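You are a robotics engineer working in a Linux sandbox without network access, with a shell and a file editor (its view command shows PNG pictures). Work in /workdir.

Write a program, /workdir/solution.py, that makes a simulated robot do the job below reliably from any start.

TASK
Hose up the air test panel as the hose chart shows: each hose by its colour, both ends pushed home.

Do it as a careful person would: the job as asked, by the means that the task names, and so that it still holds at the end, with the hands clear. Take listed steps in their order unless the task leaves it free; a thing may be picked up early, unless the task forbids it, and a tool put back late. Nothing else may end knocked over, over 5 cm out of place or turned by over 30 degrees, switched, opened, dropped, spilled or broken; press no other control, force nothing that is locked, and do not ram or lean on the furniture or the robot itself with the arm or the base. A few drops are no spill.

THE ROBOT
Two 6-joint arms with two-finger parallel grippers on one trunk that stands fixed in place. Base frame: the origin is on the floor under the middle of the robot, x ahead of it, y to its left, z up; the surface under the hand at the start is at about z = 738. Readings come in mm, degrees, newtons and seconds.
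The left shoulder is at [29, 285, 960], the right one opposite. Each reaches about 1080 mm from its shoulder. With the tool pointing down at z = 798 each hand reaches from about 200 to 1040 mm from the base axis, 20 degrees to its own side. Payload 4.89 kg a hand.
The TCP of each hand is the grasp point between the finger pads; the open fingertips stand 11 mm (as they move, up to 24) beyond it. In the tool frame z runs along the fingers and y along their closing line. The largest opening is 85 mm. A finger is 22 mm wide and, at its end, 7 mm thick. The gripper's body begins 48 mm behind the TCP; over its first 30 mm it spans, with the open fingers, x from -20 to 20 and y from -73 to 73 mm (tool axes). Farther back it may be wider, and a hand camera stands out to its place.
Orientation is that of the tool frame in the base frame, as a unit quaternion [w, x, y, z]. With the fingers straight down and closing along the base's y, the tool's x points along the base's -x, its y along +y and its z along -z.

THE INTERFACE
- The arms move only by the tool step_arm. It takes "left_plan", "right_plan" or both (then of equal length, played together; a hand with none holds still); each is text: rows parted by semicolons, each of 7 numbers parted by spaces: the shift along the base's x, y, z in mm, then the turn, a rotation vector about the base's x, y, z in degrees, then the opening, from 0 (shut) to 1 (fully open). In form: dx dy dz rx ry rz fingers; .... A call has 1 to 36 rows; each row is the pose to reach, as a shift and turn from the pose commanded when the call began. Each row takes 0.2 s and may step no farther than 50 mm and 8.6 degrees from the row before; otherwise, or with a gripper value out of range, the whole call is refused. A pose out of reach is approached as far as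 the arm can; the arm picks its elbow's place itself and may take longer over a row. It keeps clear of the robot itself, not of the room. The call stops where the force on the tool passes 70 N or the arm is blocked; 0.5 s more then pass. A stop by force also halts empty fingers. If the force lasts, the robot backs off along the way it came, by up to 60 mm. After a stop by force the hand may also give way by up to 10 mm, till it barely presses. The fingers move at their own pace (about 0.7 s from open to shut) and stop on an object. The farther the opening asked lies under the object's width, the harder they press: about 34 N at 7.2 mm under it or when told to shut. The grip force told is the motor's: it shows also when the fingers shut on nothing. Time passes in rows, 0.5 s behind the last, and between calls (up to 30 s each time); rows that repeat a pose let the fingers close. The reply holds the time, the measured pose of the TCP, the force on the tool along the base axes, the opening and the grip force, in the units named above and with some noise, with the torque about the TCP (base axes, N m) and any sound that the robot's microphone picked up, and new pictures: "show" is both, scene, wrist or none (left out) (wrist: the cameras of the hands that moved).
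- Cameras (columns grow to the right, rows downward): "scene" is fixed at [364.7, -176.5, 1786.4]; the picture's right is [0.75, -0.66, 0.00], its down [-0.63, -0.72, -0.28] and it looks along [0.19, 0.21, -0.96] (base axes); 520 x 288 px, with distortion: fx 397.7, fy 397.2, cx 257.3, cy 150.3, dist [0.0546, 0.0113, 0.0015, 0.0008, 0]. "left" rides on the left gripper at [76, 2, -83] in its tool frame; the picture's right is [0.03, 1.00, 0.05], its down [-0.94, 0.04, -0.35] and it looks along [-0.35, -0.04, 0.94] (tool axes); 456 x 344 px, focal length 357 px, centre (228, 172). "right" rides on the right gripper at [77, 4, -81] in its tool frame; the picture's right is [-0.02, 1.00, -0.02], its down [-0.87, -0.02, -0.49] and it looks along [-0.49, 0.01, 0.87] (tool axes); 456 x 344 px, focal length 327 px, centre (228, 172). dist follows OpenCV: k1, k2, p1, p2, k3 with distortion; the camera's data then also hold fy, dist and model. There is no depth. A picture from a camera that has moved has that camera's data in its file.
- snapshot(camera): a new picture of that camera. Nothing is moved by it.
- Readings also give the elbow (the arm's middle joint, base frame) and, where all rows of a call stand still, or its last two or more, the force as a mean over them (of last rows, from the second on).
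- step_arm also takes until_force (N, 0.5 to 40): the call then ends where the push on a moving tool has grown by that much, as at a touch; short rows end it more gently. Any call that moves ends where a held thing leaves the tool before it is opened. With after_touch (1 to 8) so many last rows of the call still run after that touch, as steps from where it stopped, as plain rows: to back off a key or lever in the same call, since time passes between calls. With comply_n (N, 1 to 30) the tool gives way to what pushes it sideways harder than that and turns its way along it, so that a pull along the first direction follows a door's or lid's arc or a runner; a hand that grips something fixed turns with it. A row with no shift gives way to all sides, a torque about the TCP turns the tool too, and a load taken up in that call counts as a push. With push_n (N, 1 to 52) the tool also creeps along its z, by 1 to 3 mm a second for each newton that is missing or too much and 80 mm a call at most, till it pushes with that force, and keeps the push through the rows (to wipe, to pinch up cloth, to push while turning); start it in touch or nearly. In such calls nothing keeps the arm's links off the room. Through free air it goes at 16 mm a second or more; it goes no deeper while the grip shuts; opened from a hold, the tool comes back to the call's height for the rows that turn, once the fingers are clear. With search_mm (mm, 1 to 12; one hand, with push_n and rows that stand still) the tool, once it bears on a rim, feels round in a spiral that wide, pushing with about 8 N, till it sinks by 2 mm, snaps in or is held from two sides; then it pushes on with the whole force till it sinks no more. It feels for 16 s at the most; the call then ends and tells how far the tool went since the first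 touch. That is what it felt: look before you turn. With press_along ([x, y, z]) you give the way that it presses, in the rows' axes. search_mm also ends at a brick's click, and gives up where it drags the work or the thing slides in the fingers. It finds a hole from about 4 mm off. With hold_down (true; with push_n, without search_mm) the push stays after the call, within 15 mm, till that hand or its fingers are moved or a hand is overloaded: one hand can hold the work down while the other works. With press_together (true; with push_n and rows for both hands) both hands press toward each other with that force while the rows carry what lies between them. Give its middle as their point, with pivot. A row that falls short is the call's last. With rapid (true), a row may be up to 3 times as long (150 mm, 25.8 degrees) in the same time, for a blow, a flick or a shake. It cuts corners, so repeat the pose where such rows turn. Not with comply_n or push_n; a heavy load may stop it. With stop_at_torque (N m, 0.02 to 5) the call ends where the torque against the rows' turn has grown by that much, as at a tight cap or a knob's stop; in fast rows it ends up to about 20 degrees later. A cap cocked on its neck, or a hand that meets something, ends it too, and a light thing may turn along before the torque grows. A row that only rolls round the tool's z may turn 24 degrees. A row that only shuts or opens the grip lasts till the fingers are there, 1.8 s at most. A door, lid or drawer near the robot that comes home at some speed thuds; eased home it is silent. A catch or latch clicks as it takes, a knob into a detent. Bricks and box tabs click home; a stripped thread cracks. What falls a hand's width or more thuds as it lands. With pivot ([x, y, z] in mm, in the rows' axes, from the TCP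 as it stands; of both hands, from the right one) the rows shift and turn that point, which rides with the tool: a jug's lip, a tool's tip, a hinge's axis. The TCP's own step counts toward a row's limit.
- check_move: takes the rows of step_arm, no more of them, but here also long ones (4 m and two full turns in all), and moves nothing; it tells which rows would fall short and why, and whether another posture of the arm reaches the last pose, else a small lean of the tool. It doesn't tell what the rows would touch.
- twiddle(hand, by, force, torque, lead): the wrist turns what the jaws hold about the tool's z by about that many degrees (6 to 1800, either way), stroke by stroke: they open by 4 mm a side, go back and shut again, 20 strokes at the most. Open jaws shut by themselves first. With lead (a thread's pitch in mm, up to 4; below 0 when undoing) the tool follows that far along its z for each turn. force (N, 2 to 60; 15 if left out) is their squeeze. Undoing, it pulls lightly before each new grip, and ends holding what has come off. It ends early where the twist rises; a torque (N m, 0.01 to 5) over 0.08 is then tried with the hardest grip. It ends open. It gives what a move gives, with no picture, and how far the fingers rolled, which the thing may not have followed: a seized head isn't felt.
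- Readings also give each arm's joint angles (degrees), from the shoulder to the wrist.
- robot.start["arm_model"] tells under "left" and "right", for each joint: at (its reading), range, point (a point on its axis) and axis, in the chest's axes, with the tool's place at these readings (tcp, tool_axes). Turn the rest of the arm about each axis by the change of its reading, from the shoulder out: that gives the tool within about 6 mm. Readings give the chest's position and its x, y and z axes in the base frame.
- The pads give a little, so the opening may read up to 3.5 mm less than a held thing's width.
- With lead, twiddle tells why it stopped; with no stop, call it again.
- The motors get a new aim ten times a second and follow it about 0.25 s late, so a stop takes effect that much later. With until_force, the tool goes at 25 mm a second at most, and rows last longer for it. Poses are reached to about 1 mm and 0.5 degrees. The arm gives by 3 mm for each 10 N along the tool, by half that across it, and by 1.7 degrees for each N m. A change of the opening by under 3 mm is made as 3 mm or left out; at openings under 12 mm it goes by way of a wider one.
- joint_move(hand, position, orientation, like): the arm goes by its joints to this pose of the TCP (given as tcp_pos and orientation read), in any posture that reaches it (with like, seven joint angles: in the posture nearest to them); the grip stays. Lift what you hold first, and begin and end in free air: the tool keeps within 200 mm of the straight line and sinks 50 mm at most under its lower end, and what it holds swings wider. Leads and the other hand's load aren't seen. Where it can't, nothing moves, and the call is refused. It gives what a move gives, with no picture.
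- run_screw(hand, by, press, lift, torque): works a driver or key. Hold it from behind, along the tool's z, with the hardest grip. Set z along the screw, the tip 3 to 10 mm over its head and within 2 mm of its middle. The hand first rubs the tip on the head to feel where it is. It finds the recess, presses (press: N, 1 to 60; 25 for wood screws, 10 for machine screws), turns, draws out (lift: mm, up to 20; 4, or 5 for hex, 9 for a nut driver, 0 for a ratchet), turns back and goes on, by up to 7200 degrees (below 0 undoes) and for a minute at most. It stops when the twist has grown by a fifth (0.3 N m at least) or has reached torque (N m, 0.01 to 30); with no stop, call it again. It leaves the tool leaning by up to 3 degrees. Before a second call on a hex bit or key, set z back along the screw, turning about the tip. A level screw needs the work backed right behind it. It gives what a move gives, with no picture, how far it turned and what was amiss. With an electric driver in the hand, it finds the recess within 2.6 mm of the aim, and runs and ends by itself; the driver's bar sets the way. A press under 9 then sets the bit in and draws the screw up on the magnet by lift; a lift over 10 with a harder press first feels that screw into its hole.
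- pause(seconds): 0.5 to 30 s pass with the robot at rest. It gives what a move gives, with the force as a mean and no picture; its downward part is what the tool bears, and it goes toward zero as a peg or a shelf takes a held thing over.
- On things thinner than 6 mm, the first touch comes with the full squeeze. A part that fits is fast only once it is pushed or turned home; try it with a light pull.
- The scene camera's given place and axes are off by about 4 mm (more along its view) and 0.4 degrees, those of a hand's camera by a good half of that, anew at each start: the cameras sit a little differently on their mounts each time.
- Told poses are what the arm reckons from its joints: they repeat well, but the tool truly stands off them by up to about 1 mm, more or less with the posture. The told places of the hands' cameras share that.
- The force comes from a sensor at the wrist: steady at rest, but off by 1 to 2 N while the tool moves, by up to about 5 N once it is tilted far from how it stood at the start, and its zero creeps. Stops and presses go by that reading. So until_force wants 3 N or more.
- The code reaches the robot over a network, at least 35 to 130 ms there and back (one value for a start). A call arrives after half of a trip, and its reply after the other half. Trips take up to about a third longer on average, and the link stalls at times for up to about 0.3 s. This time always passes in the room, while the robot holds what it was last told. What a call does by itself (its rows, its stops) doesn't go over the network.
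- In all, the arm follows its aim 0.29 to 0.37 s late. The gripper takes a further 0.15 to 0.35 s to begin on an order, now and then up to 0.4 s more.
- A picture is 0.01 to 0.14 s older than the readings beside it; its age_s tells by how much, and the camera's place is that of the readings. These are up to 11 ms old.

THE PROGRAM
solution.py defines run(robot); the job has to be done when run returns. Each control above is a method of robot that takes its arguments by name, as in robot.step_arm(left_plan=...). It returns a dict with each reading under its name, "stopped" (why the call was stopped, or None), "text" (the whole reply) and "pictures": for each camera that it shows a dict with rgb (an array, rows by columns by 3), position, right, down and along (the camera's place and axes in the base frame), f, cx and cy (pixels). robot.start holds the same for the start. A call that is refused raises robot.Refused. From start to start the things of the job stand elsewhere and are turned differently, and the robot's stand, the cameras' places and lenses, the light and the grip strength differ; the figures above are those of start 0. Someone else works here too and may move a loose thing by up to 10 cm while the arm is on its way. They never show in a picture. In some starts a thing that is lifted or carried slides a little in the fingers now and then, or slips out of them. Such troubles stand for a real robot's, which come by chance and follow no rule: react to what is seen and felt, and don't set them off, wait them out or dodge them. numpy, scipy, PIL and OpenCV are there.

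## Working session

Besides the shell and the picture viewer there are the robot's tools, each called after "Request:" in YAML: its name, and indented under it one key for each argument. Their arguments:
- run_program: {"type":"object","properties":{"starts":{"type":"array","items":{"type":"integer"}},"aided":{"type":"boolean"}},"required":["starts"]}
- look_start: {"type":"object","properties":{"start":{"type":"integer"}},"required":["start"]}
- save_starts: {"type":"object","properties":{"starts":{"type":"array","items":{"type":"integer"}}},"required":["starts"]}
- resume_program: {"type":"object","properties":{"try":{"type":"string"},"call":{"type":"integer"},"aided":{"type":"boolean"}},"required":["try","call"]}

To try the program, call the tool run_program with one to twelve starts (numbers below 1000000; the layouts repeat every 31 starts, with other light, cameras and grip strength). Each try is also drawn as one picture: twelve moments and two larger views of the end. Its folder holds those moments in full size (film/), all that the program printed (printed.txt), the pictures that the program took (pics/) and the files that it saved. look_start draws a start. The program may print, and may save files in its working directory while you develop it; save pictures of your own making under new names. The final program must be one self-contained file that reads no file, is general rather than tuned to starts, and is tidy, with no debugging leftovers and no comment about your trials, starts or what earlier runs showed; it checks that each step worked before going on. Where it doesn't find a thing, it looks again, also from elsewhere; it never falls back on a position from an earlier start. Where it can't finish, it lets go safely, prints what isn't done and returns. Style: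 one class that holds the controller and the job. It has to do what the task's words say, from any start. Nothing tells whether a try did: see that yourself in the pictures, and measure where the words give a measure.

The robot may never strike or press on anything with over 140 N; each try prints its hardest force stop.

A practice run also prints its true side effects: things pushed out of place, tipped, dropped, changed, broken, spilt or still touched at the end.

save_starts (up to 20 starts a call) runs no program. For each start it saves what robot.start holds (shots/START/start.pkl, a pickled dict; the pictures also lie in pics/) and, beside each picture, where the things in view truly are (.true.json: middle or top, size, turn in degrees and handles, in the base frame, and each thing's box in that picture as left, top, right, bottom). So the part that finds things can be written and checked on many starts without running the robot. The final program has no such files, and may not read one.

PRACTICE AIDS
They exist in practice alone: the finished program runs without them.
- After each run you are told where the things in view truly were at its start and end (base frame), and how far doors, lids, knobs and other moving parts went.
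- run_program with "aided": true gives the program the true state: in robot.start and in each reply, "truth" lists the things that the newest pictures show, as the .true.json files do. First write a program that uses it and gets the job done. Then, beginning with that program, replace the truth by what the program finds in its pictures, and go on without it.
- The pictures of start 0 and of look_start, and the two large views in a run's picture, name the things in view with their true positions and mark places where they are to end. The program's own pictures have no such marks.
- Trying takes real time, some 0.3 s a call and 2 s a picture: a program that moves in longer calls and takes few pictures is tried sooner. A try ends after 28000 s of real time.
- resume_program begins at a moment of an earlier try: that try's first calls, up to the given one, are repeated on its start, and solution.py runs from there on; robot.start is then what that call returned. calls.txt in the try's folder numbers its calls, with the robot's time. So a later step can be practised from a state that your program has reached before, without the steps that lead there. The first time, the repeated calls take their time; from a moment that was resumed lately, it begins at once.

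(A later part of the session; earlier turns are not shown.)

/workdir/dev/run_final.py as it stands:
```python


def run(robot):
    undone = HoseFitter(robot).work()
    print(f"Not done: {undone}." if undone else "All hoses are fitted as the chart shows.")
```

```bash
cd /workdir && cat dev/final.sh && bash dev/final.sh && wc -l solution.py && sed -n 1,330p solution.py
```

```text
#!/bin/bash
cd /workdir; cat src/*.py dev/run_final.py | grep -v '^ *dbg[_a-z]*(' > solution.py; python3 -c "import ast;ast.parse(open('/workdir/solution.py').read())"; grep -n dbg solution.py; wc -l solution.py
1175 solution.py
1175 solution.py
"""Hose up the air test panel as its chart shows.

Lengths are in mm, angles in degrees, forces in N. Places on the bench are given in the panel's
frame: s runs along the row of ports from the left one, d from the ports toward the robot, and
h up from the bench.
"""
from collections import Counter, namedtuple
from itertools import product
from types import SimpleNamespace

import cv2
import numpy as np
from scipy import ndimage
from scipy.optimize import least_squares
from scipy.spatial import cKDTree
from scipy.spatial.transform import Rotation

HANDS = ("left", "right")
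SIDE = {"left": 1, "right": -1}
OTHER = {"left": "right", "right": "left"}
UP = np.array([0.0, 0.0, 1.0])
FULL_OPENING = 85.0
FINGER_WIDTH = 22.0

# The panel's design; its place and its exact measures are taken from the pictures.
PORT_PATTERN = np.array([0, 50, 120, 175, 240, 315, 365, 415, 490, 595], float)
PORT_HEIGHT = 45.0
COLLAR_DEPTH = 1.2          # from a collar's face to its middle
PANEL_PROFILE = ((-3, 12), (1, 52), (-18, 78), (-33, 125))      # (d, h) of its outer edges
PARTS_PROFILE = ((664, 10), (666, 40), (676, 80))               # (s, h) of the room that other parts take beside it
NOMINAL_BENCH = 738.0

# A plug's design, measured from the front of its sleeve; its size is taken from the pictures.
STEM = 14.0
SLEEVE_RADIUS, NECK_RADIUS, HOSE_RADIUS = 7.3, 4.1, 2.75
BARREL, SLEEVE = 24.5, 33.0

MAP_CORNER = np.array([-70, 0])     # the bench is mapped at 1 mm a pixel, from this (s, d) on
MAP_SIZE = np.array([720, 480])

PLUG_OPENING, HOSE_OPENING, WIDE_OPENING = 22.0, 17.0, 60.0
PITCHES = (15, 20, 25, 30, 35)      # how far a hand may lean as it holds a plug
GRIP_SETBACK = 14.0         # from a sleeve's front to the middle of the fingers
CARRY_HEIGHT = 235.0        # of a held plug whose hose hangs clear of the bench
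LANDING_HEIGHT = 150.0      # of a held plug whose mate has come down on the bench
FITTED_DEPTH = 205.0        # how far a hose reaches out from the panel while it is fitted
RUN_IN = {1: 100, -1: 10}   # how far to the right of its port a left or a right end sets its mate down
PARKING_ROW = 275.0         # d of the plugs of a hose that waits its turn
FIRM_PUSH, HARDEST_PUSH = 38.0, 58.0
ARM_STIFFNESS = 3.1         # N per mm toward the panel
NOSE_UP = 1.5               # of a plug that is pushed: the arm gives by about as much
GIVE = np.array([0, 0.25, 0.35, 0, 5, 3])           # mm per N and degrees per N m that a pushed plug yields
ROCK = np.array([0, 0, 0, 0, 1.7, 1.0])             # how far a plug is rocked under load
UNSURE = np.array([0, 0, 0, 0.15, 0.15, 0.15])      # loads that may be mere noise

# How a hose sits in a hand. front is the held point in the tool frame: a sleeve's front, or a spot on the tube that
# is lead behind the plug. side is 1 at the hose's left end; pitch and yaw point the held end at the panel.
Grip = namedtuple("Grip", "hand colour width front side pitch size yaw lead", defaults=(0, 1.0, 0, 0))


# ---------------------------------------------------------------------------- geometry

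def unit(vector):
    return vector / np.linalg.norm(vector, axis=-1, keepdims=True)


def direction(yaw, rise=0.0):
    yaw, rise = np.radians([yaw, rise])
    return np.array([np.cos(yaw) * np.cos(rise), np.sin(yaw) * np.cos(rise), np.sin(rise)])


def attitude(yaw, pitch, roll=0.0):
    """Tool axes with the fingers down, leaning ahead by pitch and sideways by roll."""
    return Rotation.from_euler("ZXY", [yaw, roll, 180 - pitch], degrees=True)


def held_axis(pitch):
    """In the frame of a tool that leans by pitch, the level line ahead."""
    return attitude(0, pitch).inv().apply([1.0, 0, 0])


def project(view, points):
    local = (np.asarray(points) - view.origin) @ view.axes
    return view.f * local[..., :2] / np.maximum(local[..., 2:], 1.0) + view.centre


def cast(view, pixels, z):
    """Where the rays through these pixels meet the level plane at height z."""
    flat = (np.asarray(pixels, float) - view.centre) / view.f
    rays = np.concatenate([flat, np.ones_like(flat[..., :1])], -1) @ view.axes.T
    return view.origin + rays * (z - view.origin[2]) / np.minimum(rays[..., 2:], -1e-3)


def sample(image, pixels):
    """Bilinear values of an image at a two-dimensional array of pixels; zero outside it."""
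    return cv2.remap(image.astype(np.float32), pixels.astype(np.float32), None, cv2.INTER_LINEAR)


def box_corners(xs, ys, zs):
    return np.array(np.meshgrid(xs, ys, zs), float).reshape(3, -1).T


def finger_length(opening):
    """How far the fingertips stand beyond the TCP."""
    return 24.8 - 13.8 * (max(opening, 0) / FULL_OPENING) ** 2.6


def finger_drop(turn, opening):
    """How far the fingers' lowest corner lies under the TCP."""
    half = opening / 2 + 7
    return -turn.apply(box_corners([-FINGER_WIDTH / 2, FINGER_WIDTH / 2], [-half, half], [finger_length(opening)]))[:, 2].min()


def within_hand(points, opening):
    """Which points, given in the tool frame, the fingers, the knuckles, the gripper's body or the camera would touch."""
    x, y, up = points[:, 0], abs(points[:, 1]), finger_length(opening) - points[:, 2]
    breadth = np.interp(up, [18, 22, 100, 105], [FINGER_WIDTH / 2, 14, 14, 45])
    span = opening / 2 + np.interp(up, [0, 12, 39, 48, 100], [9, 12, 12, 30, 36])
    links = (up > 38) & (abs(x) < 20) & (y < opening / 2 + 15)
    camera = (up > 94) & (0 < x) & (x < 99) & (y < 27)
    return links | camera | (up > -1) & (abs(x) < breadth) & (y < span)


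def make_view(reply, hand):
    """A hand camera's picture as a pinhole view, with a mask of what the fingers leave free."""
    picture = reply["pictures"][hand]
    rgb, f = np.asarray(picture["rgb"]), picture["f"]
    cx, cy = picture["cx"], picture["cy"]
    if picture.get("dist") is not None:
        lens = np.array([[f, 0, cx], [0, picture.get("fy", f), cy], [0, 0, 1]])
        pinhole = np.array([[f, 0, cx], [0, f, cy], [0, 0, 1]])
        rgb = cv2.undistort(rgb, lens, np.asarray(picture["dist"], float), None, pinhole)
    view = SimpleNamespace(
        hand=hand, rgb=rgb.astype(np.float32), f=f, centre=np.array([cx, cy]) - 0.5,
        origin=np.array(picture["position"], float),
        axes=np.array([picture["right"], picture["down"], picture["along"]], float).T)
    tcp, turn = pose_of(reply, hand)
    half = reply[hand + "_gripper_width"] / 2
    tip = finger_length(2 * half) + 5
    finger = np.vstack([box_corners([-14, 14], [half - 4, half + 12], [-15, tip]),
                        box_corners([-22, 22], [half - 10, half + 42], [-60, tip - 42])])
    view.free = np.ones(rgb.shape[:2], np.uint8)
    for side in (1, -1):
        outline = project(view, tcp + turn.apply(finger * [1, side, 1]))
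        cv2.fillConvexPoly(view.free, cv2.convexHull(outline.astype(np.int32)), 0)
    return view


def remounted(view, correction):
    """The view with its camera shifted and turned in its own axes."""
    turn = Rotation.from_rotvec(correction[3:], degrees=True).as_matrix()
    return SimpleNamespace(**{**vars(view), "origin": view.origin + view.axes @ correction[:3],
                              "axes": view.axes @ turn})


def pose_of(reply, hand):
    return (np.array(reply[hand + "_tcp_pos"], float),
            Rotation.from_quat(np.roll(reply[hand + "_orientation"], -1)))


# ---------------------------------------------------------------------------- seeing the panel

def blueness(rgb):
    return rgb[..., 2] - 0.7 * rgb[..., 0] - 0.3 * rgb[..., 1]


def blue_dots(view, z):
    """Small round blue spots, cast on the plane at height z."""
    blue = blueness(view.rgb)
    core = cv2.GaussianBlur(blue, (0, 0), 2.0)
    radius = np.hypot(*np.mgrid[-11:12, -11:12])
    around = ndimage.maximum_filter(cv2.GaussianBlur(blue, (0, 0), 1.5), footprint=abs(radius - 10) < 0.7)
    peaks = (core == ndimage.maximum_filter(core, 13)) & (core - around > 5) & (view.free > 0)
    return cast(view, np.argwhere(peaks)[:, ::-1], z)


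def match_port_row(dots):
    """The first port's place and the step per mm along the row that fit most dots, or None."""
    if len(dots) < 2:
        return None
    dots = dots[:, :2]
    tree = cKDTree(dots)
    first, second = np.triu_indices(len(PORT_PATTERN), 3)
    spans = PORT_PATTERN[second] - PORT_PATTERN[first]
    best, best_score = None, 6.0
    for a in dots:
        for b in dots[(a[1] - dots[:, 1]) > 1.5 * abs(a[0] - dots[:, 0]) + 100]:
            for k in np.flatnonzero(abs(np.linalg.norm(b - a) / spans - 1) < 0.1):
                row = a + np.outer(PORT_PATTERN - PORT_PATTERN[first[k]], (b - a) / spans[k])
                gaps, nearest = tree.query(row)
                score = np.exp(-(gaps / 10) ** 2).sum()
                if score > best_score:
                    best, best_score = (gaps < 12, nearest), score
    if best is None:
        return None
    step, origin = np.polyfit(PORT_PATTERN[best[0]], dots[best[1][best[0]]], 1)
    return origin, step


def find_collar(view, guess, across, reach):
    """The pixel of the blue collar within reach of guess, or None; across lies along the row."""
    cell = 0.25
    ticks = np.arange(-10 - reach, 10 + reach + cell / 2, cell)
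    pixels = project(view, guess + ticks[None, :, None] * across + ticks[:, None, None] * UP)
    radius = np.hypot(*np.mgrid[-40:41, -40:41]) * cell
    ring = cv2.GaussianBlur(((radius > 3.9) & (radius < 7.4)).astype(np.float32), (0, 0), 2.5)
    match = cv2.matchTemplate(sample(blueness(view.rgb), pixels), ring, cv2.TM_CCOEFF_NORMED)
    row, col = np.unravel_index(match.argmax(), match.shape)
    inside = 0 < min(row, col) and max(row, col) < len(match) - 1
    if not inside or match[row, col] < 0.6 or sample(view.free, pixels)[row:row + 81, col:col + 81].min() < 1:
        return None
    shift = [(line[0] - line[2]) / (2 * (line[0] - 2 * line[1] + line[2]) - 1e-9)
             for line in (match[row, col - 1:col + 2], match[row - 1:row + 2, col])]
    offset = (np.array([col, row]) + shift) * cell - reach
    return project(view, guess + offset[0] * across + offset[1] * UP)


def adjust_panel(sightings, origin, yaw, spacing):
    """Fit the row of ports, each camera's mount and each arm's small offset to the sightings."""
    def unpack(x):
        along = np.r_[0, spacing[1:] + x[4:13]]
        ports = origin + x[:3] + np.outer(along, direction(yaw + x[3] - 90))
        return SimpleNamespace(ports=ports, yaw=yaw + x[3], spacing=along,
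                               mount={"left": x[13:19], "right": x[19:25]},
                               offset={"left": x[25:28], "right": -x[25:28]})

    def residuals(x):
        fit = unpack(x)
        errors = [(project(remounted(view, fit.mount[view.hand]), fit.ports[ports] + fit.offset[view.hand])
                   - pixels).ravel() / 0.4 for view, ports, pixels in sightings]
        doubt = np.r_[[30] * 9, [2.0] * 3, [0.3] * 3, [2.0] * 3, [0.3] * 3, [0.7] * 3]
        return np.concatenate(errors + [x[4:] / doubt])

    solution = least_squares(residuals, np.zeros(28), loss="soft_l1", f_scale=2.0)
    fit = unpack(solution.x)
    fit.error = 0.4 * np.percentile(abs(solution.fun[:-24]), 80)
    return fit


# ---------------------------------------------------------------------------- seeing hoses and chart

HUES = {"red": (-25, 18), "yellow": (33, 68), "green": (100, 170), "blue": (190, 245)}
COLOURS = (*HUES, "black")


def balanced(rgb, valid):
    """The picture with its prevailing grey made neutral."""
    pixels = rgb[valid]
    tint = np.ptp(pixels, axis=1) / (pixels.max(axis=1) + 1)
    grey = np.median(pixels[tint <= max(0.3, np.percentile(tint, 20))], axis=0) + 1
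    return (rgb * (grey.mean() / grey)).astype(np.float32)


def colour_masks(rgb, ground):
    """For each hose colour, where a balanced picture shows it; ground is the background's brightness."""
    hue, saturation, value = cv2.split(cv2.cvtColor(rgb, cv2.COLOR_RGB2HSV))
    vivid = (saturation > 0.4) & (saturation * value > 0.12 * ground)
    masks = {colour: vivid & ((hue - low) % 360 < high - low) for colour, (low, high) in HUES.items()}
    masks["black"] = (value < 0.5 * ground) & (saturation * value < 0.1 * ground)
    return masks



def colour_strength(rgb, colour):
    """How strongly each pixel shows a colour; it falls most steeply at a hose's edge."""
    red, green, blue = cv2.split(20 * np.sqrt(rgb + 5))
    return {"red": red - green, "yellow": np.minimum(red, green) - blue, "green": green - np.maximum(red, blue),
            "blue": blue - (red + green) / 2, "black": -40 * np.log(rgb.max(axis=2) + 10)}[colour]


def chart_colours(view, middle, across):
    """The colour of the chart's line under each port, or None; the ports run along across."""
    rgb = cv2.GaussianBlur(view.rgb, (0, 0), 0.8)
    paper = cv2.morphologyEx(cv2.GaussianBlur(rgb, (0, 0), 1.0), cv2.MORPH_CLOSE, np.ones((21, 21)))
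    masks = colour_masks(rgb / (paper + 1), 1.0)
    labels = np.select([masks[colour] for colour in COLOURS], np.arange(len(COLOURS)) + 1).astype(np.uint8)
    rightward = project(view, middle + across) - project(view, middle)
    count, votes = len(PORT_PATTERN), Counter()
    for angle in np.degrees(np.arctan2(rightward[1], rightward[0])) + np.arange(-20, 21):
        turn = cv2.getRotationMatrix2D(tuple(view.centre), angle, 1)
        for row in cv2.warpAffine(labels, turn, labels.shape[::-1], flags=cv2.INTER_NEAREST):
            cuts = np.flatnonzero(np.diff(row)) + 1
            strokes = [((a + b) / 2, COLOURS[row[a] - 1]) for a, b in zip(cuts, cuts[1:]) if row[a] and 1 < b - a < 15]
            for first in range(len(strokes) - count + 1):
                places, colours = zip(*strokes[first:first + count])
                shares = (np.array(places) - places[0]) / (places[-1] - places[0])
                if set(Counter(colours).values()) == {2} and abs(shares - PORT_PATTERN / PORT_PATTERN[-1]).max() < 0.07:
                    votes[colours] += 1
    for colours, score in votes.most_common(1):
        if score >= max(5, 0.8 * sum(votes.values())):
            return colours
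    return None


def disc(radius):
    return cv2.getStructuringElement(cv2.MORPH_ELLIPSE, (2 * radius + 1, 2 * radius + 1))


def distance_to(mask):
    return np.minimum(cv2.distanceTransform((~mask).astype(np.uint8), cv2.DIST_L2, 5), 1000)


def spots(mask):
    """The (s, d) of a bench map's marked pixels."""
    return np.argwhere(mask)[:, ::-1] + MAP_CORNER


def stitch(views, points):
    """One evenly lit picture of these points from the nearest views, and where any view saw them."""
    picture = np.full(points.shape, 128, np.float32)
    nearness = np.zeros(points.shape[:2])
    for view in views:
        pixels = project(view, points)
        seen = sample(view.free, pixels) > 0.999
        if seen.any():
            rgb = balanced(sample(view.rgb, pixels), seen)
            near = seen / np.linalg.norm(points - view.origin, axis=-1)
            picture[near > nearness] = rgb[near > nearness] * 128 / np.median(rgb[seen])
            nearness = np.maximum(near, nearness)
    return picture, nearness > 0


def hose_masks(picture, seen):
    """Where each hose lies in a picture of the bench."""
    ground = cv2.medianBlur(picture.max(axis=2).clip(0, 255).astype(np.uint8), 61).astype(np.float32)
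    picture = cv2.GaussianBlur(picture, (0, 0), 0.7)
    masks = colour_masks(picture, ground)
    for colour, mask in masks.items():
        strength = colour_strength(picture, colour) - colour_strength(cv2.merge([ground] * 3), colour)
        mask &= seen & (strength > 0.5 * cv2.dilate(strength * mask, disc(4)))
```

```bash
cd /workdir && sed -n 330,720p solution.py
```

```text
        mask &= seen & (strength > 0.5 * cv2.dilate(strength * mask, disc(4)))
        mask = cv2.morphologyEx(mask.astype(np.uint8), cv2.MORPH_CLOSE, disc(2))
        _, pieces, stats, _ = cv2.connectedComponentsWithStats(mask)
        masks[colour] = (mask > 0) & (stats[pieces, cv2.CC_STAT_AREA] > 60)
    return masks


def turned(s, d, angle):
    """Offsets on the bench as ahead and to the left, for a heading turned by angle from facing the panel."""
    cos, sin = direction(angle)[:2]
    return -s * sin - d * cos, -s * cos + d * sin


def heading(angle):
    """The (s, d) of a step along a heading."""
    return -direction(angle)[1::-1]


def turned_grid(angle, radius):
    return turned(*np.mgrid[-radius:radius + 1, -radius:radius + 1][::-1], angle)


def find_plugs(mask, count):
    """Up to count plugs in a hose's mask: the (s, d) of each sleeve's front, and its heading."""
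    angles, scores = np.arange(-180, 180, 6), []
    padded = np.pad(mask, 12).astype(np.float32)
    left, top, width, height = cv2.boundingRect(cv2.dilate(padded.astype(np.uint8), disc(4)))
    if not width:
        return []
    for angle in angles:
        x, y = turned_grid(angle, 44)
        zones = ((1.0, -23, -1, -1, 5.5), (0.3, -40, -23, -1, 2), (-0.6, 1.5, 7, -1, 7), (-0.6, -23, 3, 8.5, 12),
                 (-0.3, -40, -32, 6, 10))
        kernel = 0
        for weight, rear, front, inner, outer in zones:
            zone = (rear < x) & (x < front) & (inner < abs(y)) & (abs(y) < outer)
            kernel = kernel + weight * zone / zone.sum()
        scores.append(cv2.filter2D(padded[top:top + height, left:left + width], -1, kernel,
                                   borderType=cv2.BORDER_CONSTANT))
    scores = ndimage.gaussian_filter(np.array(scores), 0.7, mode="wrap")
    d, s = np.mgrid[top:top + height, left:left + width] - 12
    fronts = np.stack([s, d], -1) + MAP_CORNER
    middles = fronts - np.array([BARREL / 2 * heading(angle) for angle in angles])[:, None, None]
    plugs = []
    while len(plugs) < count and scores.max() > 0.88:
        best = np.unravel_index(scores.argmax(), scores.shape)
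        plugs.append(SimpleNamespace(spot=fronts[best[1:]], angle=angles[best[0]], score=scores[best]))
        scores[np.linalg.norm(middles - middles[best], axis=-1) < 13] = 0
    mark_ends(plugs, mask)
    return plugs


def mark_ends(plugs, mask):
    """Give each plug its side: 1 at the left end of the hose's U, -1 at the right end."""
    thick = distance_to(mask) < 3
    looped = (ndimage.binary_fill_holes(thick) & ~thick).sum() > 800
    for plug, mate in zip(plugs, plugs[::-1]):
        body = spots(mask).mean(axis=0) - plug.spot
        line = heading(plug.angle) if looped or mate is plug else mate.spot - plug.spot
        plug.side = 1 if line[0] * body[1] > line[1] * body[0] else -1


def find_holds(mask, clutter):
    """Rows of (s, d, heading) where a hose runs fairly straight with room for a finger on each side."""
    holds = []
    ridge = cv2.GaussianBlur(mask.astype(np.float32), (0, 0), 2.0)
    for angle in range(-90, 90, 10):
        x, y = turned_grid(angle, 26)
        line, flanks = (abs(x) < 8) & (abs(y) < 1), (abs(x) < 13) & (abs(y) > 6.5) & (abs(y) < 17)
        along = cv2.filter2D(ridge, -1, line / line.sum())
        beside = cv2.filter2D(clutter.astype(np.float32), -1, flanks * 1.0)
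        holds.append((along, beside))
    along, beside = np.moveaxis(np.array(holds), 1, 0)
    best = along.argmax(axis=0)
    good = mask & (along.max(axis=0) > np.maximum(0.5, 0.93 * cv2.dilate(along.max(axis=0), disc(2))))
    good &= (np.take_along_axis(beside, best[None], 0)[0] < 4) & (distance_to(distance_to(~mask) > 5.3) > 24)
    good &= distance_to(clutter & ~mask) > 13
    return np.c_[spots(good), 10 * best[good] - 90]


def lies_on(upper, lower):
    """Whether one hose's mask cuts through the other's."""
    def pieces_touching(mask, other):
        _, pieces = cv2.connectedComponents(mask.astype(np.uint8))
        return len(np.unique(pieces[mask & (distance_to(other) < 4)]))

    return pieces_touching(lower, upper) > max(1, pieces_touching(upper, lower))


def sleeve_axes(yaw, rise):
    """Columns: toward the tip, to the left of it, and upward."""
    return Rotation.from_euler("ZY", [yaw, -rise], degrees=True).as_matrix()


def sleeve_outline(eye):
    """Points on a sleeve's outline as seen from eye, and the outline's tangents, in the sleeve's axes."""
    def spoke(angle):
        return np.stack([0 * angle, np.cos(angle), np.sin(angle)], -1)

    ahead, facing, away = np.array([1.0, 0, 0]), np.arctan2(eye[2], eye[1]), np.hypot(eye[1], eye[2])
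    taper = (SLEEVE_RADIUS - NECK_RADIUS) / (SLEEVE - BARREL)
    points, tangents = [], []
    for slope, stations in ((0, np.arange(2 - BARREL, -1.5, 1.5)), (taper, np.arange(1 - SLEEVE, -BARREL, 1.0))):
        spread = np.arccos(np.clip((SLEEVE_RADIUS + slope * (eye[0] + BARREL)) / away, -1, 1))
        for side in (1, -1):
            outward = spoke(facing + side * spread)
            points += [x * ahead + (SLEEVE_RADIUS + slope * (x + BARREL)) * outward for x in stations]
            tangents += [ahead + slope * outward] * len(stations)
    rim = facing + np.linspace(-1.0, 1.0, 13)
    return np.vstack([points, SLEEVE_RADIUS * spoke(rim)]), np.vstack([tangents, spoke(rim + np.pi / 2)])


def fit_plug(views, colour, front, yaw):
    """Fit a sleeve that lies on the bench to its outline in the views; None if it is not there."""
    images = [cv2.GaussianBlur(colour_strength(balanced(view.rgb, view.free > 0), colour), (0, 0), 0.8)
              for view in views]

    def placed(x, points):
        return front + x[:3] + (1 + x[5] / 100) * points @ sleeve_axes(yaw + x[3], x[4]).T

    def misses(x):
        return np.concatenate([((project(view, placed(x, points)) - pixels) * normals).sum(axis=1) / zoom
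                               for view, points, pixels, normals, zoom in edges])

    x = np.zeros(6)
    for reach in (5.0, 4.0, 2.5, 1.5, 1.2):
        edges = []
        for view, image in zip(views, images):
            eye = (view.origin - front - x[:3]) @ sleeve_axes(yaw + x[3], x[4])
            zoom = view.f / ((front - view.origin) @ view.axes[:, 2])
            points, tangents = sleeve_outline(eye)
            pixels = project(view, placed(x, points))
            normals = unit(project(view, placed(x, points + 0.1 * tangents)) - pixels)[:, ::-1] * [1, -1]
            normals *= np.sign(((pixels - pixels.mean(axis=0)) * normals).sum(axis=1))[:, None]
            ticks = np.arange(-reach * zoom, reach * zoom, 0.125)
            lines = pixels[:, None] + ticks[:, None] * normals[:, None]
            fall = sample(image, lines - normals[:, None]) - sample(image, lines + normals[:, None])
            fall = ndimage.gaussian_filter1d(fall, 4, axis=1) * (sample(view.free, lines) > 0.99)
            clear = fall.max(axis=1) > 4
            found = pixels + ticks[fall.argmax(axis=1), None] * normals
            edges.append((view, points[clear], found[clear], normals[clear], zoom))
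        x = least_squares(lambda x: np.r_[misses(x) / 0.3, x / [10, 10, 2.5, 20, 5, 5]], x,
                          loss="cauchy", f_scale=reach).x
    if (abs(misses(x)) < 0.7).sum() < 0.6 * len(points) * len(views):
        return None
    return SimpleNamespace(front=front + x[:3], yaw=yaw + x[3], rise=x[4], size=1 + x[5] / 100)

# ---------------------------------------------------------------------------- the job

class HoseFitter:
    """Moves the two arms, and with them hoses up the panel."""

    def __init__(self, robot):
        self.robot = robot
        self.reply = robot.start
        self.aim = {hand: pose_of(robot.start, hand) for hand in HANDS}
        self.opening = dict.fromkeys(HANDS, FULL_OPENING)
        self.mount = {hand: np.zeros(6) for hand in HANDS}
        self.eye = {}
        for hand in HANDS:
            view, (tcp, turn) = make_view(robot.start, hand), self.aim[hand]
            ahead = turn.inv().apply(view.axes[:, 2])
            self.eye[hand] = (turn.inv().apply(view.origin - tcp), np.degrees(np.arctan2(-ahead[0], ahead[2])))
        self.panel = None
        self.chart = None           # the colour that belongs in each port
        self.filled = {}            # the ports that hold their plug, each with the grip that brought it
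        self.first_end = dict.fromkeys(COLOURS, 1)      # the side from which each hose is fitted
        self.surveys = 0
        self.tugs = 0               # how often a hand was held back by a hose
        self.heard = Counter()      # the ports' sounds: a plug snaps in and pops out
        self.moves = Counter()      # how often each hose was to be laid out
        self.hidden = Counter()     # how often the free end of each half-fitted hose could not be taken
        self.tries = Counter()      # how often a plug was to be taken to each port

    # ------------------------------------------------------------------------ moving

    def play(self, targets, step=40.0, settle=1, show="none", **options):
        """Move each hand of targets in a straight line to its (place, turn)."""
        ways = {hand: np.r_[place - self.aim[hand][0], (turn * self.aim[hand][1].inv()).as_rotvec(degrees=True)]
                for hand, (place, turn) in targets.items()}
        count = max(int(max(np.linalg.norm(way[:3]) / step, np.linalg.norm(way[3:]) / 8.0)) + 1
                    for way in ways.values())
        count = min(count, 36 - settle)
        shares = np.minimum(np.arange(1, count + settle + 1) / count, 1)
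        plans = {hand + "_plan": ";".join(
            " ".join(f"{value:.3f}" for value in (*share * way, self.opening[hand] / FULL_OPENING))
            for share in shares) for hand, way in ways.items()}
        self.reply = self.robot.step_arm(show=show, **plans, **options)
        self.heard.update(sound for sound in ("snap", "pop") if sound in self.reply["text"].partition("heard:")[2])
        reached = not self.reply["stopped"]
        for hand, target in targets.items():
            place, turn = pose_of(self.reply, hand)
            slack = 2.5 + 0.5 * np.linalg.norm(self.reply[hand + "_force"])
            if np.linalg.norm(place - target[0]) > slack or (turn * target[1].inv()).magnitude() > 0.1:
                reached = False
        for hand, target in targets.items():
            self.aim[hand] = target if reached else pose_of(self.reply, hand)
        return reached

    def move(self, hand, place=None, turn=None, **options):
        place = self.aim[hand][0] if place is None else np.asarray(place, float)
        return self.play({hand: (place, self.aim[hand][1] if turn is None else turn)}, **options)

    def spare_reach(self, hand, place, turn):
        """How much farther the arm could stretch with its tool at this pose."""
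        model = self.robot.start["arm_model"][hand]
        base, shoulder, _, elbow, wrist, knuckle, flange = np.array(model["point"])
        hinge, spindle = np.array(model["axis"])[[1, 5]]
        flange = knuckle + spindle * ((flange - knuckle) @ spindle)
        links = [np.linalg.norm(np.cross(b - a, hinge)) for a, b in ((shoulder, elbow), (elbow, wrist))]
        fingers = turn.apply(UP)
        point = (place - np.array(self.robot.start["chest position"]) - base
                 - np.linalg.norm(model["tcp"] - flange) * fingers)
        sideways = np.clip((flange - base) @ hinge / np.hypot(*point[:2]), -1, 1)
        hinge = direction(np.degrees(np.arctan2(point[1], point[0]) - np.arcsin(sideways)) + 90)
        point = point - np.linalg.norm(flange - knuckle) * unit(np.cross(fingers, hinge))
        return sum(links) - np.linalg.norm(np.cross(point, hinge))

    def rest_pose(self, hand):
        return np.array([430.0, SIDE[hand] * 520.0, 1080.0]), attitude(0, 0)

    def best_hand(self, poses):
        """The hand that reaches all these poses most easily, or None."""
        spare = {hand: min(self.spare_reach(hand, *pose) for pose in poses) for hand in HANDS}
        hand = max(HANDS, key=spare.get)
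        return hand if spare[hand] > 15 else None

    def make_room(self, hand):
        self.move(OTHER[hand], *self.rest_pose(OTHER[hand]))

    def set_fingers(self, hand, opening):
        """Open or shut the fingers; gives their width afterwards."""
        self.opening[hand] = opening
        self.move(hand, settle=4)
        return self.width(hand)

    def width(self, hand):
        return self.reply[hand + "_gripper_width"]

    def force(self, hand):
        return np.array(self.reply.get(hand + "_mean force", self.reply[hand + "_force"]), float)

    def rise(self, hand, by, **options):
        return self.move(hand, self.aim[hand][0] + by * UP, step=20, **options)

    def withdraw(self, hand):
        """Lift the open hand clear of the hoses; where one has caught on it, sink, step aside and try again."""
        for aside in (0, 5, -10, 30, -60, 80, -100, 50):
            self.rise(hand, max(5, self.at(0, 0, 200)[2] - self.aim[hand][0][2]), until_force=12)
            if not self.reply["stopped"]:
                return
            self.tugs += 1
            place, turn = self.aim[hand]
            if abs(aside) > 10:
                self.opening[hand] = WIDE_OPENING
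            sunk = place - np.clip(place[2] - self.at(0, 0, 85)[2], 0, 70) * UP
            self.move(hand, sunk + turn.apply([0, aside, 0]), step=10, until_force=10)

    def touch_down(self, hand, place, turn):
        """Lower the fingers until they touch the bench about there; gives its height, or None."""
        self.move(hand, place + 80 * UP, turn)
        self.move(hand, place + 58 * UP, step=15, settle=2)
        if self.move(hand, place + 14 * UP, step=4.5, settle=2, until_force=14):
            self.move(hand, place - 7 * UP, step=1.7, until_force=5)
            if self.aim[hand][0][2] > place[2] + 2:     # perhaps only a tube that the hand bends aside
                self.move(hand, place - 7 * UP, step=1.2, until_force=8)
        touch = pose_of(self.reply, hand)[0][2]
        if not self.reply["stopped"] or touch > place[2] + 4:
            self.rise(hand, 10)
            self.withdraw(hand)
            return None
        self.move(hand, np.r_[place[:2], touch + 0.8], turn)
        return touch - finger_drop(turn, self.opening[hand])

    def at(self, s, d, h):
        """The place in the base frame of a place in the panel's frame."""
        s, d, h = (np.asarray(value, float)[..., None] for value in (s, d, h))
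        return (self.panel.ports[0] + s * direction(self.panel.yaw - 90) - d * direction(self.panel.yaw)
                + (h - PORT_HEIGHT) * UP)

    # ------------------------------------------------------------------------ looking

    def viewpoint(self, hand, target, distance, slant, yaw):
        """The pose whose camera looks at target from that distance, slanted from straight down."""
        offset, lean = self.eye[hand]
        turn = attitude(yaw, slant - lean)
        return target - distance * direction(yaw, slant - 90) - turn.apply(offset), turn

    def look(self, targets):
        self.play(targets, settle=2, show="wrist")
        views = []
        for hand in targets:
            reply = self.reply
            if hand not in reply["pictures"]:
                reply = {**reply, "pictures": self.robot.snapshot(camera=hand)["pictures"]}
            views.append(remounted(make_view(reply, hand), self.mount[hand]))
        return views

    def find_panel(self):
        """Find the row of blue collars roughly, from high up."""
        z = NOMINAL_BENCH + PORT_HEIGHT
        for x, y, slant in ((850, 170, 47), (930, 210, 52), (760, 200, 42), (900, 150, 45)):
            views = self.look({hand: self.viewpoint(hand, np.array([x, SIDE[hand] * y, z]), 500, slant, 0)
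                               for hand in HANDS})
            row = match_port_row(np.vstack([blue_dots(view, z) for view in views]))
            if row is not None:
                origin, step = row
                self.panel = SimpleNamespace(
                    ports=np.r_[origin, z] + np.outer(PORT_PATTERN, np.r_[step, 0]),
                    yaw=np.degrees(np.arctan2(step[1], step[0])) + 90, spacing=PORT_PATTERN * np.linalg.norm(step))
                if self.measure_panel():
                    return True
        return False

    def measure_panel(self):
        """Look at the collars closely from many sides; fix the ports and the cameras' mounts by them."""
        views = []
        middle = self.panel.spacing[-1] / 2
        for hand in HANDS:
            self.make_room(hand)
            for out, distance, slant, swing in ((230, 210, 42, 25), (230, 210, 66, -25), (130, 200, 50, -40),
                                                (90, 210, 66, 25), (30, 220, 42, 0), (-50, 230, 66, -20),
                                                (-150, 240, 58, -25)):
                target = self.at(middle - SIDE[hand] * out, 0, PORT_HEIGHT + 20)
                pose = self.viewpoint(hand, target, distance, slant, self.panel.yaw + SIDE[hand] * swing)
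                if self.spare_reach(hand, *pose) > 15:
                    views += self.look({hand: pose})
        fit = self.panel
        for reach in (20, 8):
            sightings = []
            for view in views:
                found = {k: find_collar(view, port, direction(fit.yaw - 90), reach) for k, port in enumerate(fit.ports)}
                ports = [k for k in found if found[k] is not None]
                if ports:
                    sightings.append((view, ports, np.array([found[k] for k in ports])))
            if len({k for _, ports, _ in sightings for k in ports}) < (len(PORT_PATTERN) if reach < 10 else 5):
                return False
            fit = adjust_panel(sightings, fit.ports[0], fit.yaw, fit.spacing)
        if fit.error > 1.5:
            return False
        self.panel, self.mount = fit, fit.mount
        return True

    def read_chart(self):
        """Read the chart behind the panel until two looks agree."""
        readings = []
        for hand, shift, distance, slant in (("right", 30, 470, 68), ("left", -30, 470, 68), ("left", -110, 470, 62),
                                             ("right", 110, 470, 62), ("right", 0, 560, 66), ("left", 0, 560, 66),
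                                             ("left", 60, 400, 66), ("right", -60, 400, 66)):
            middle = self.at(self.panel.spacing[-1] / 2 + shift, -220, 210)
            self.make_room(hand)
            view, = self.look({hand: self.viewpoint(hand, middle, distance, slant, self.panel.yaw)})
            colours = chart_colours(view, middle, direction(self.panel.yaw - 90))
            if colours and colours in readings:
                self.chart = colours
                return True
            readings.append(colours)
        return False

    def map_bench(self, views):
        """Where each hose lies according to these views; plugs that sit in their ports are left out."""
        for view in views:
            for s in self.panel.spacing[list(self.filled)]:
                corners = box_corners([s - 9, s + 9], [-5, SLEEVE + 5], [PORT_HEIGHT - 8, PORT_HEIGHT + 8])
                cv2.fillConvexPoly(view.free, cv2.convexHull(project(view, self.at(*corners.T)).astype(np.int32)), 0)
        d, s = np.indices(MAP_SIZE[::-1]) + MAP_CORNER[::-1, None, None]
        picture, seen = stitch(views, self.at(s, d, 6))
        masks = hose_masks(picture, seen)
        return SimpleNamespace(masks=masks, clutter=np.any(list(masks.values()), axis=0))

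    def survey(self):
        """Map the whole bench with both cameras, each time from slightly different places."""
        self.surveys += 1
        middle = self.panel.spacing[-1] / 2 + 30 * (self.surveys % 3 - 1)
        self.opening = dict.fromkeys(HANDS, FULL_OPENING)
        views = []
        for d, slant in ((320, 8), (150, 12), (-20, 24)):
            views += self.look({hand: self.viewpoint(hand, self.at(middle - SIDE[hand] * 195, d, 0), 430, slant,
                                                     self.panel.yaw) for hand in HANDS})
        self.filled = {port: grip for port, grip in self.filled.items() if not self.seen_empty(views[-2:], port)}
        return self.map_bench(views)

    def seen_empty(self, views, port):
        """Whether the views show that a port lacks a sleeve of its colour."""
        d, s = np.mgrid[6:22, -3:4]
        shares = []
        for view in views:
            pixels = project(view, self.at(self.panel.spacing[port] + s, d, PORT_HEIGHT))
            if sample(view.free, pixels).min() > 0.99:
                rgb = balanced(view.rgb, view.free > 0)
                shares.append(colour_masks(sample(rgb, pixels), np.median(rgb[view.free > 0]))[self.chart[port]].mean())
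```

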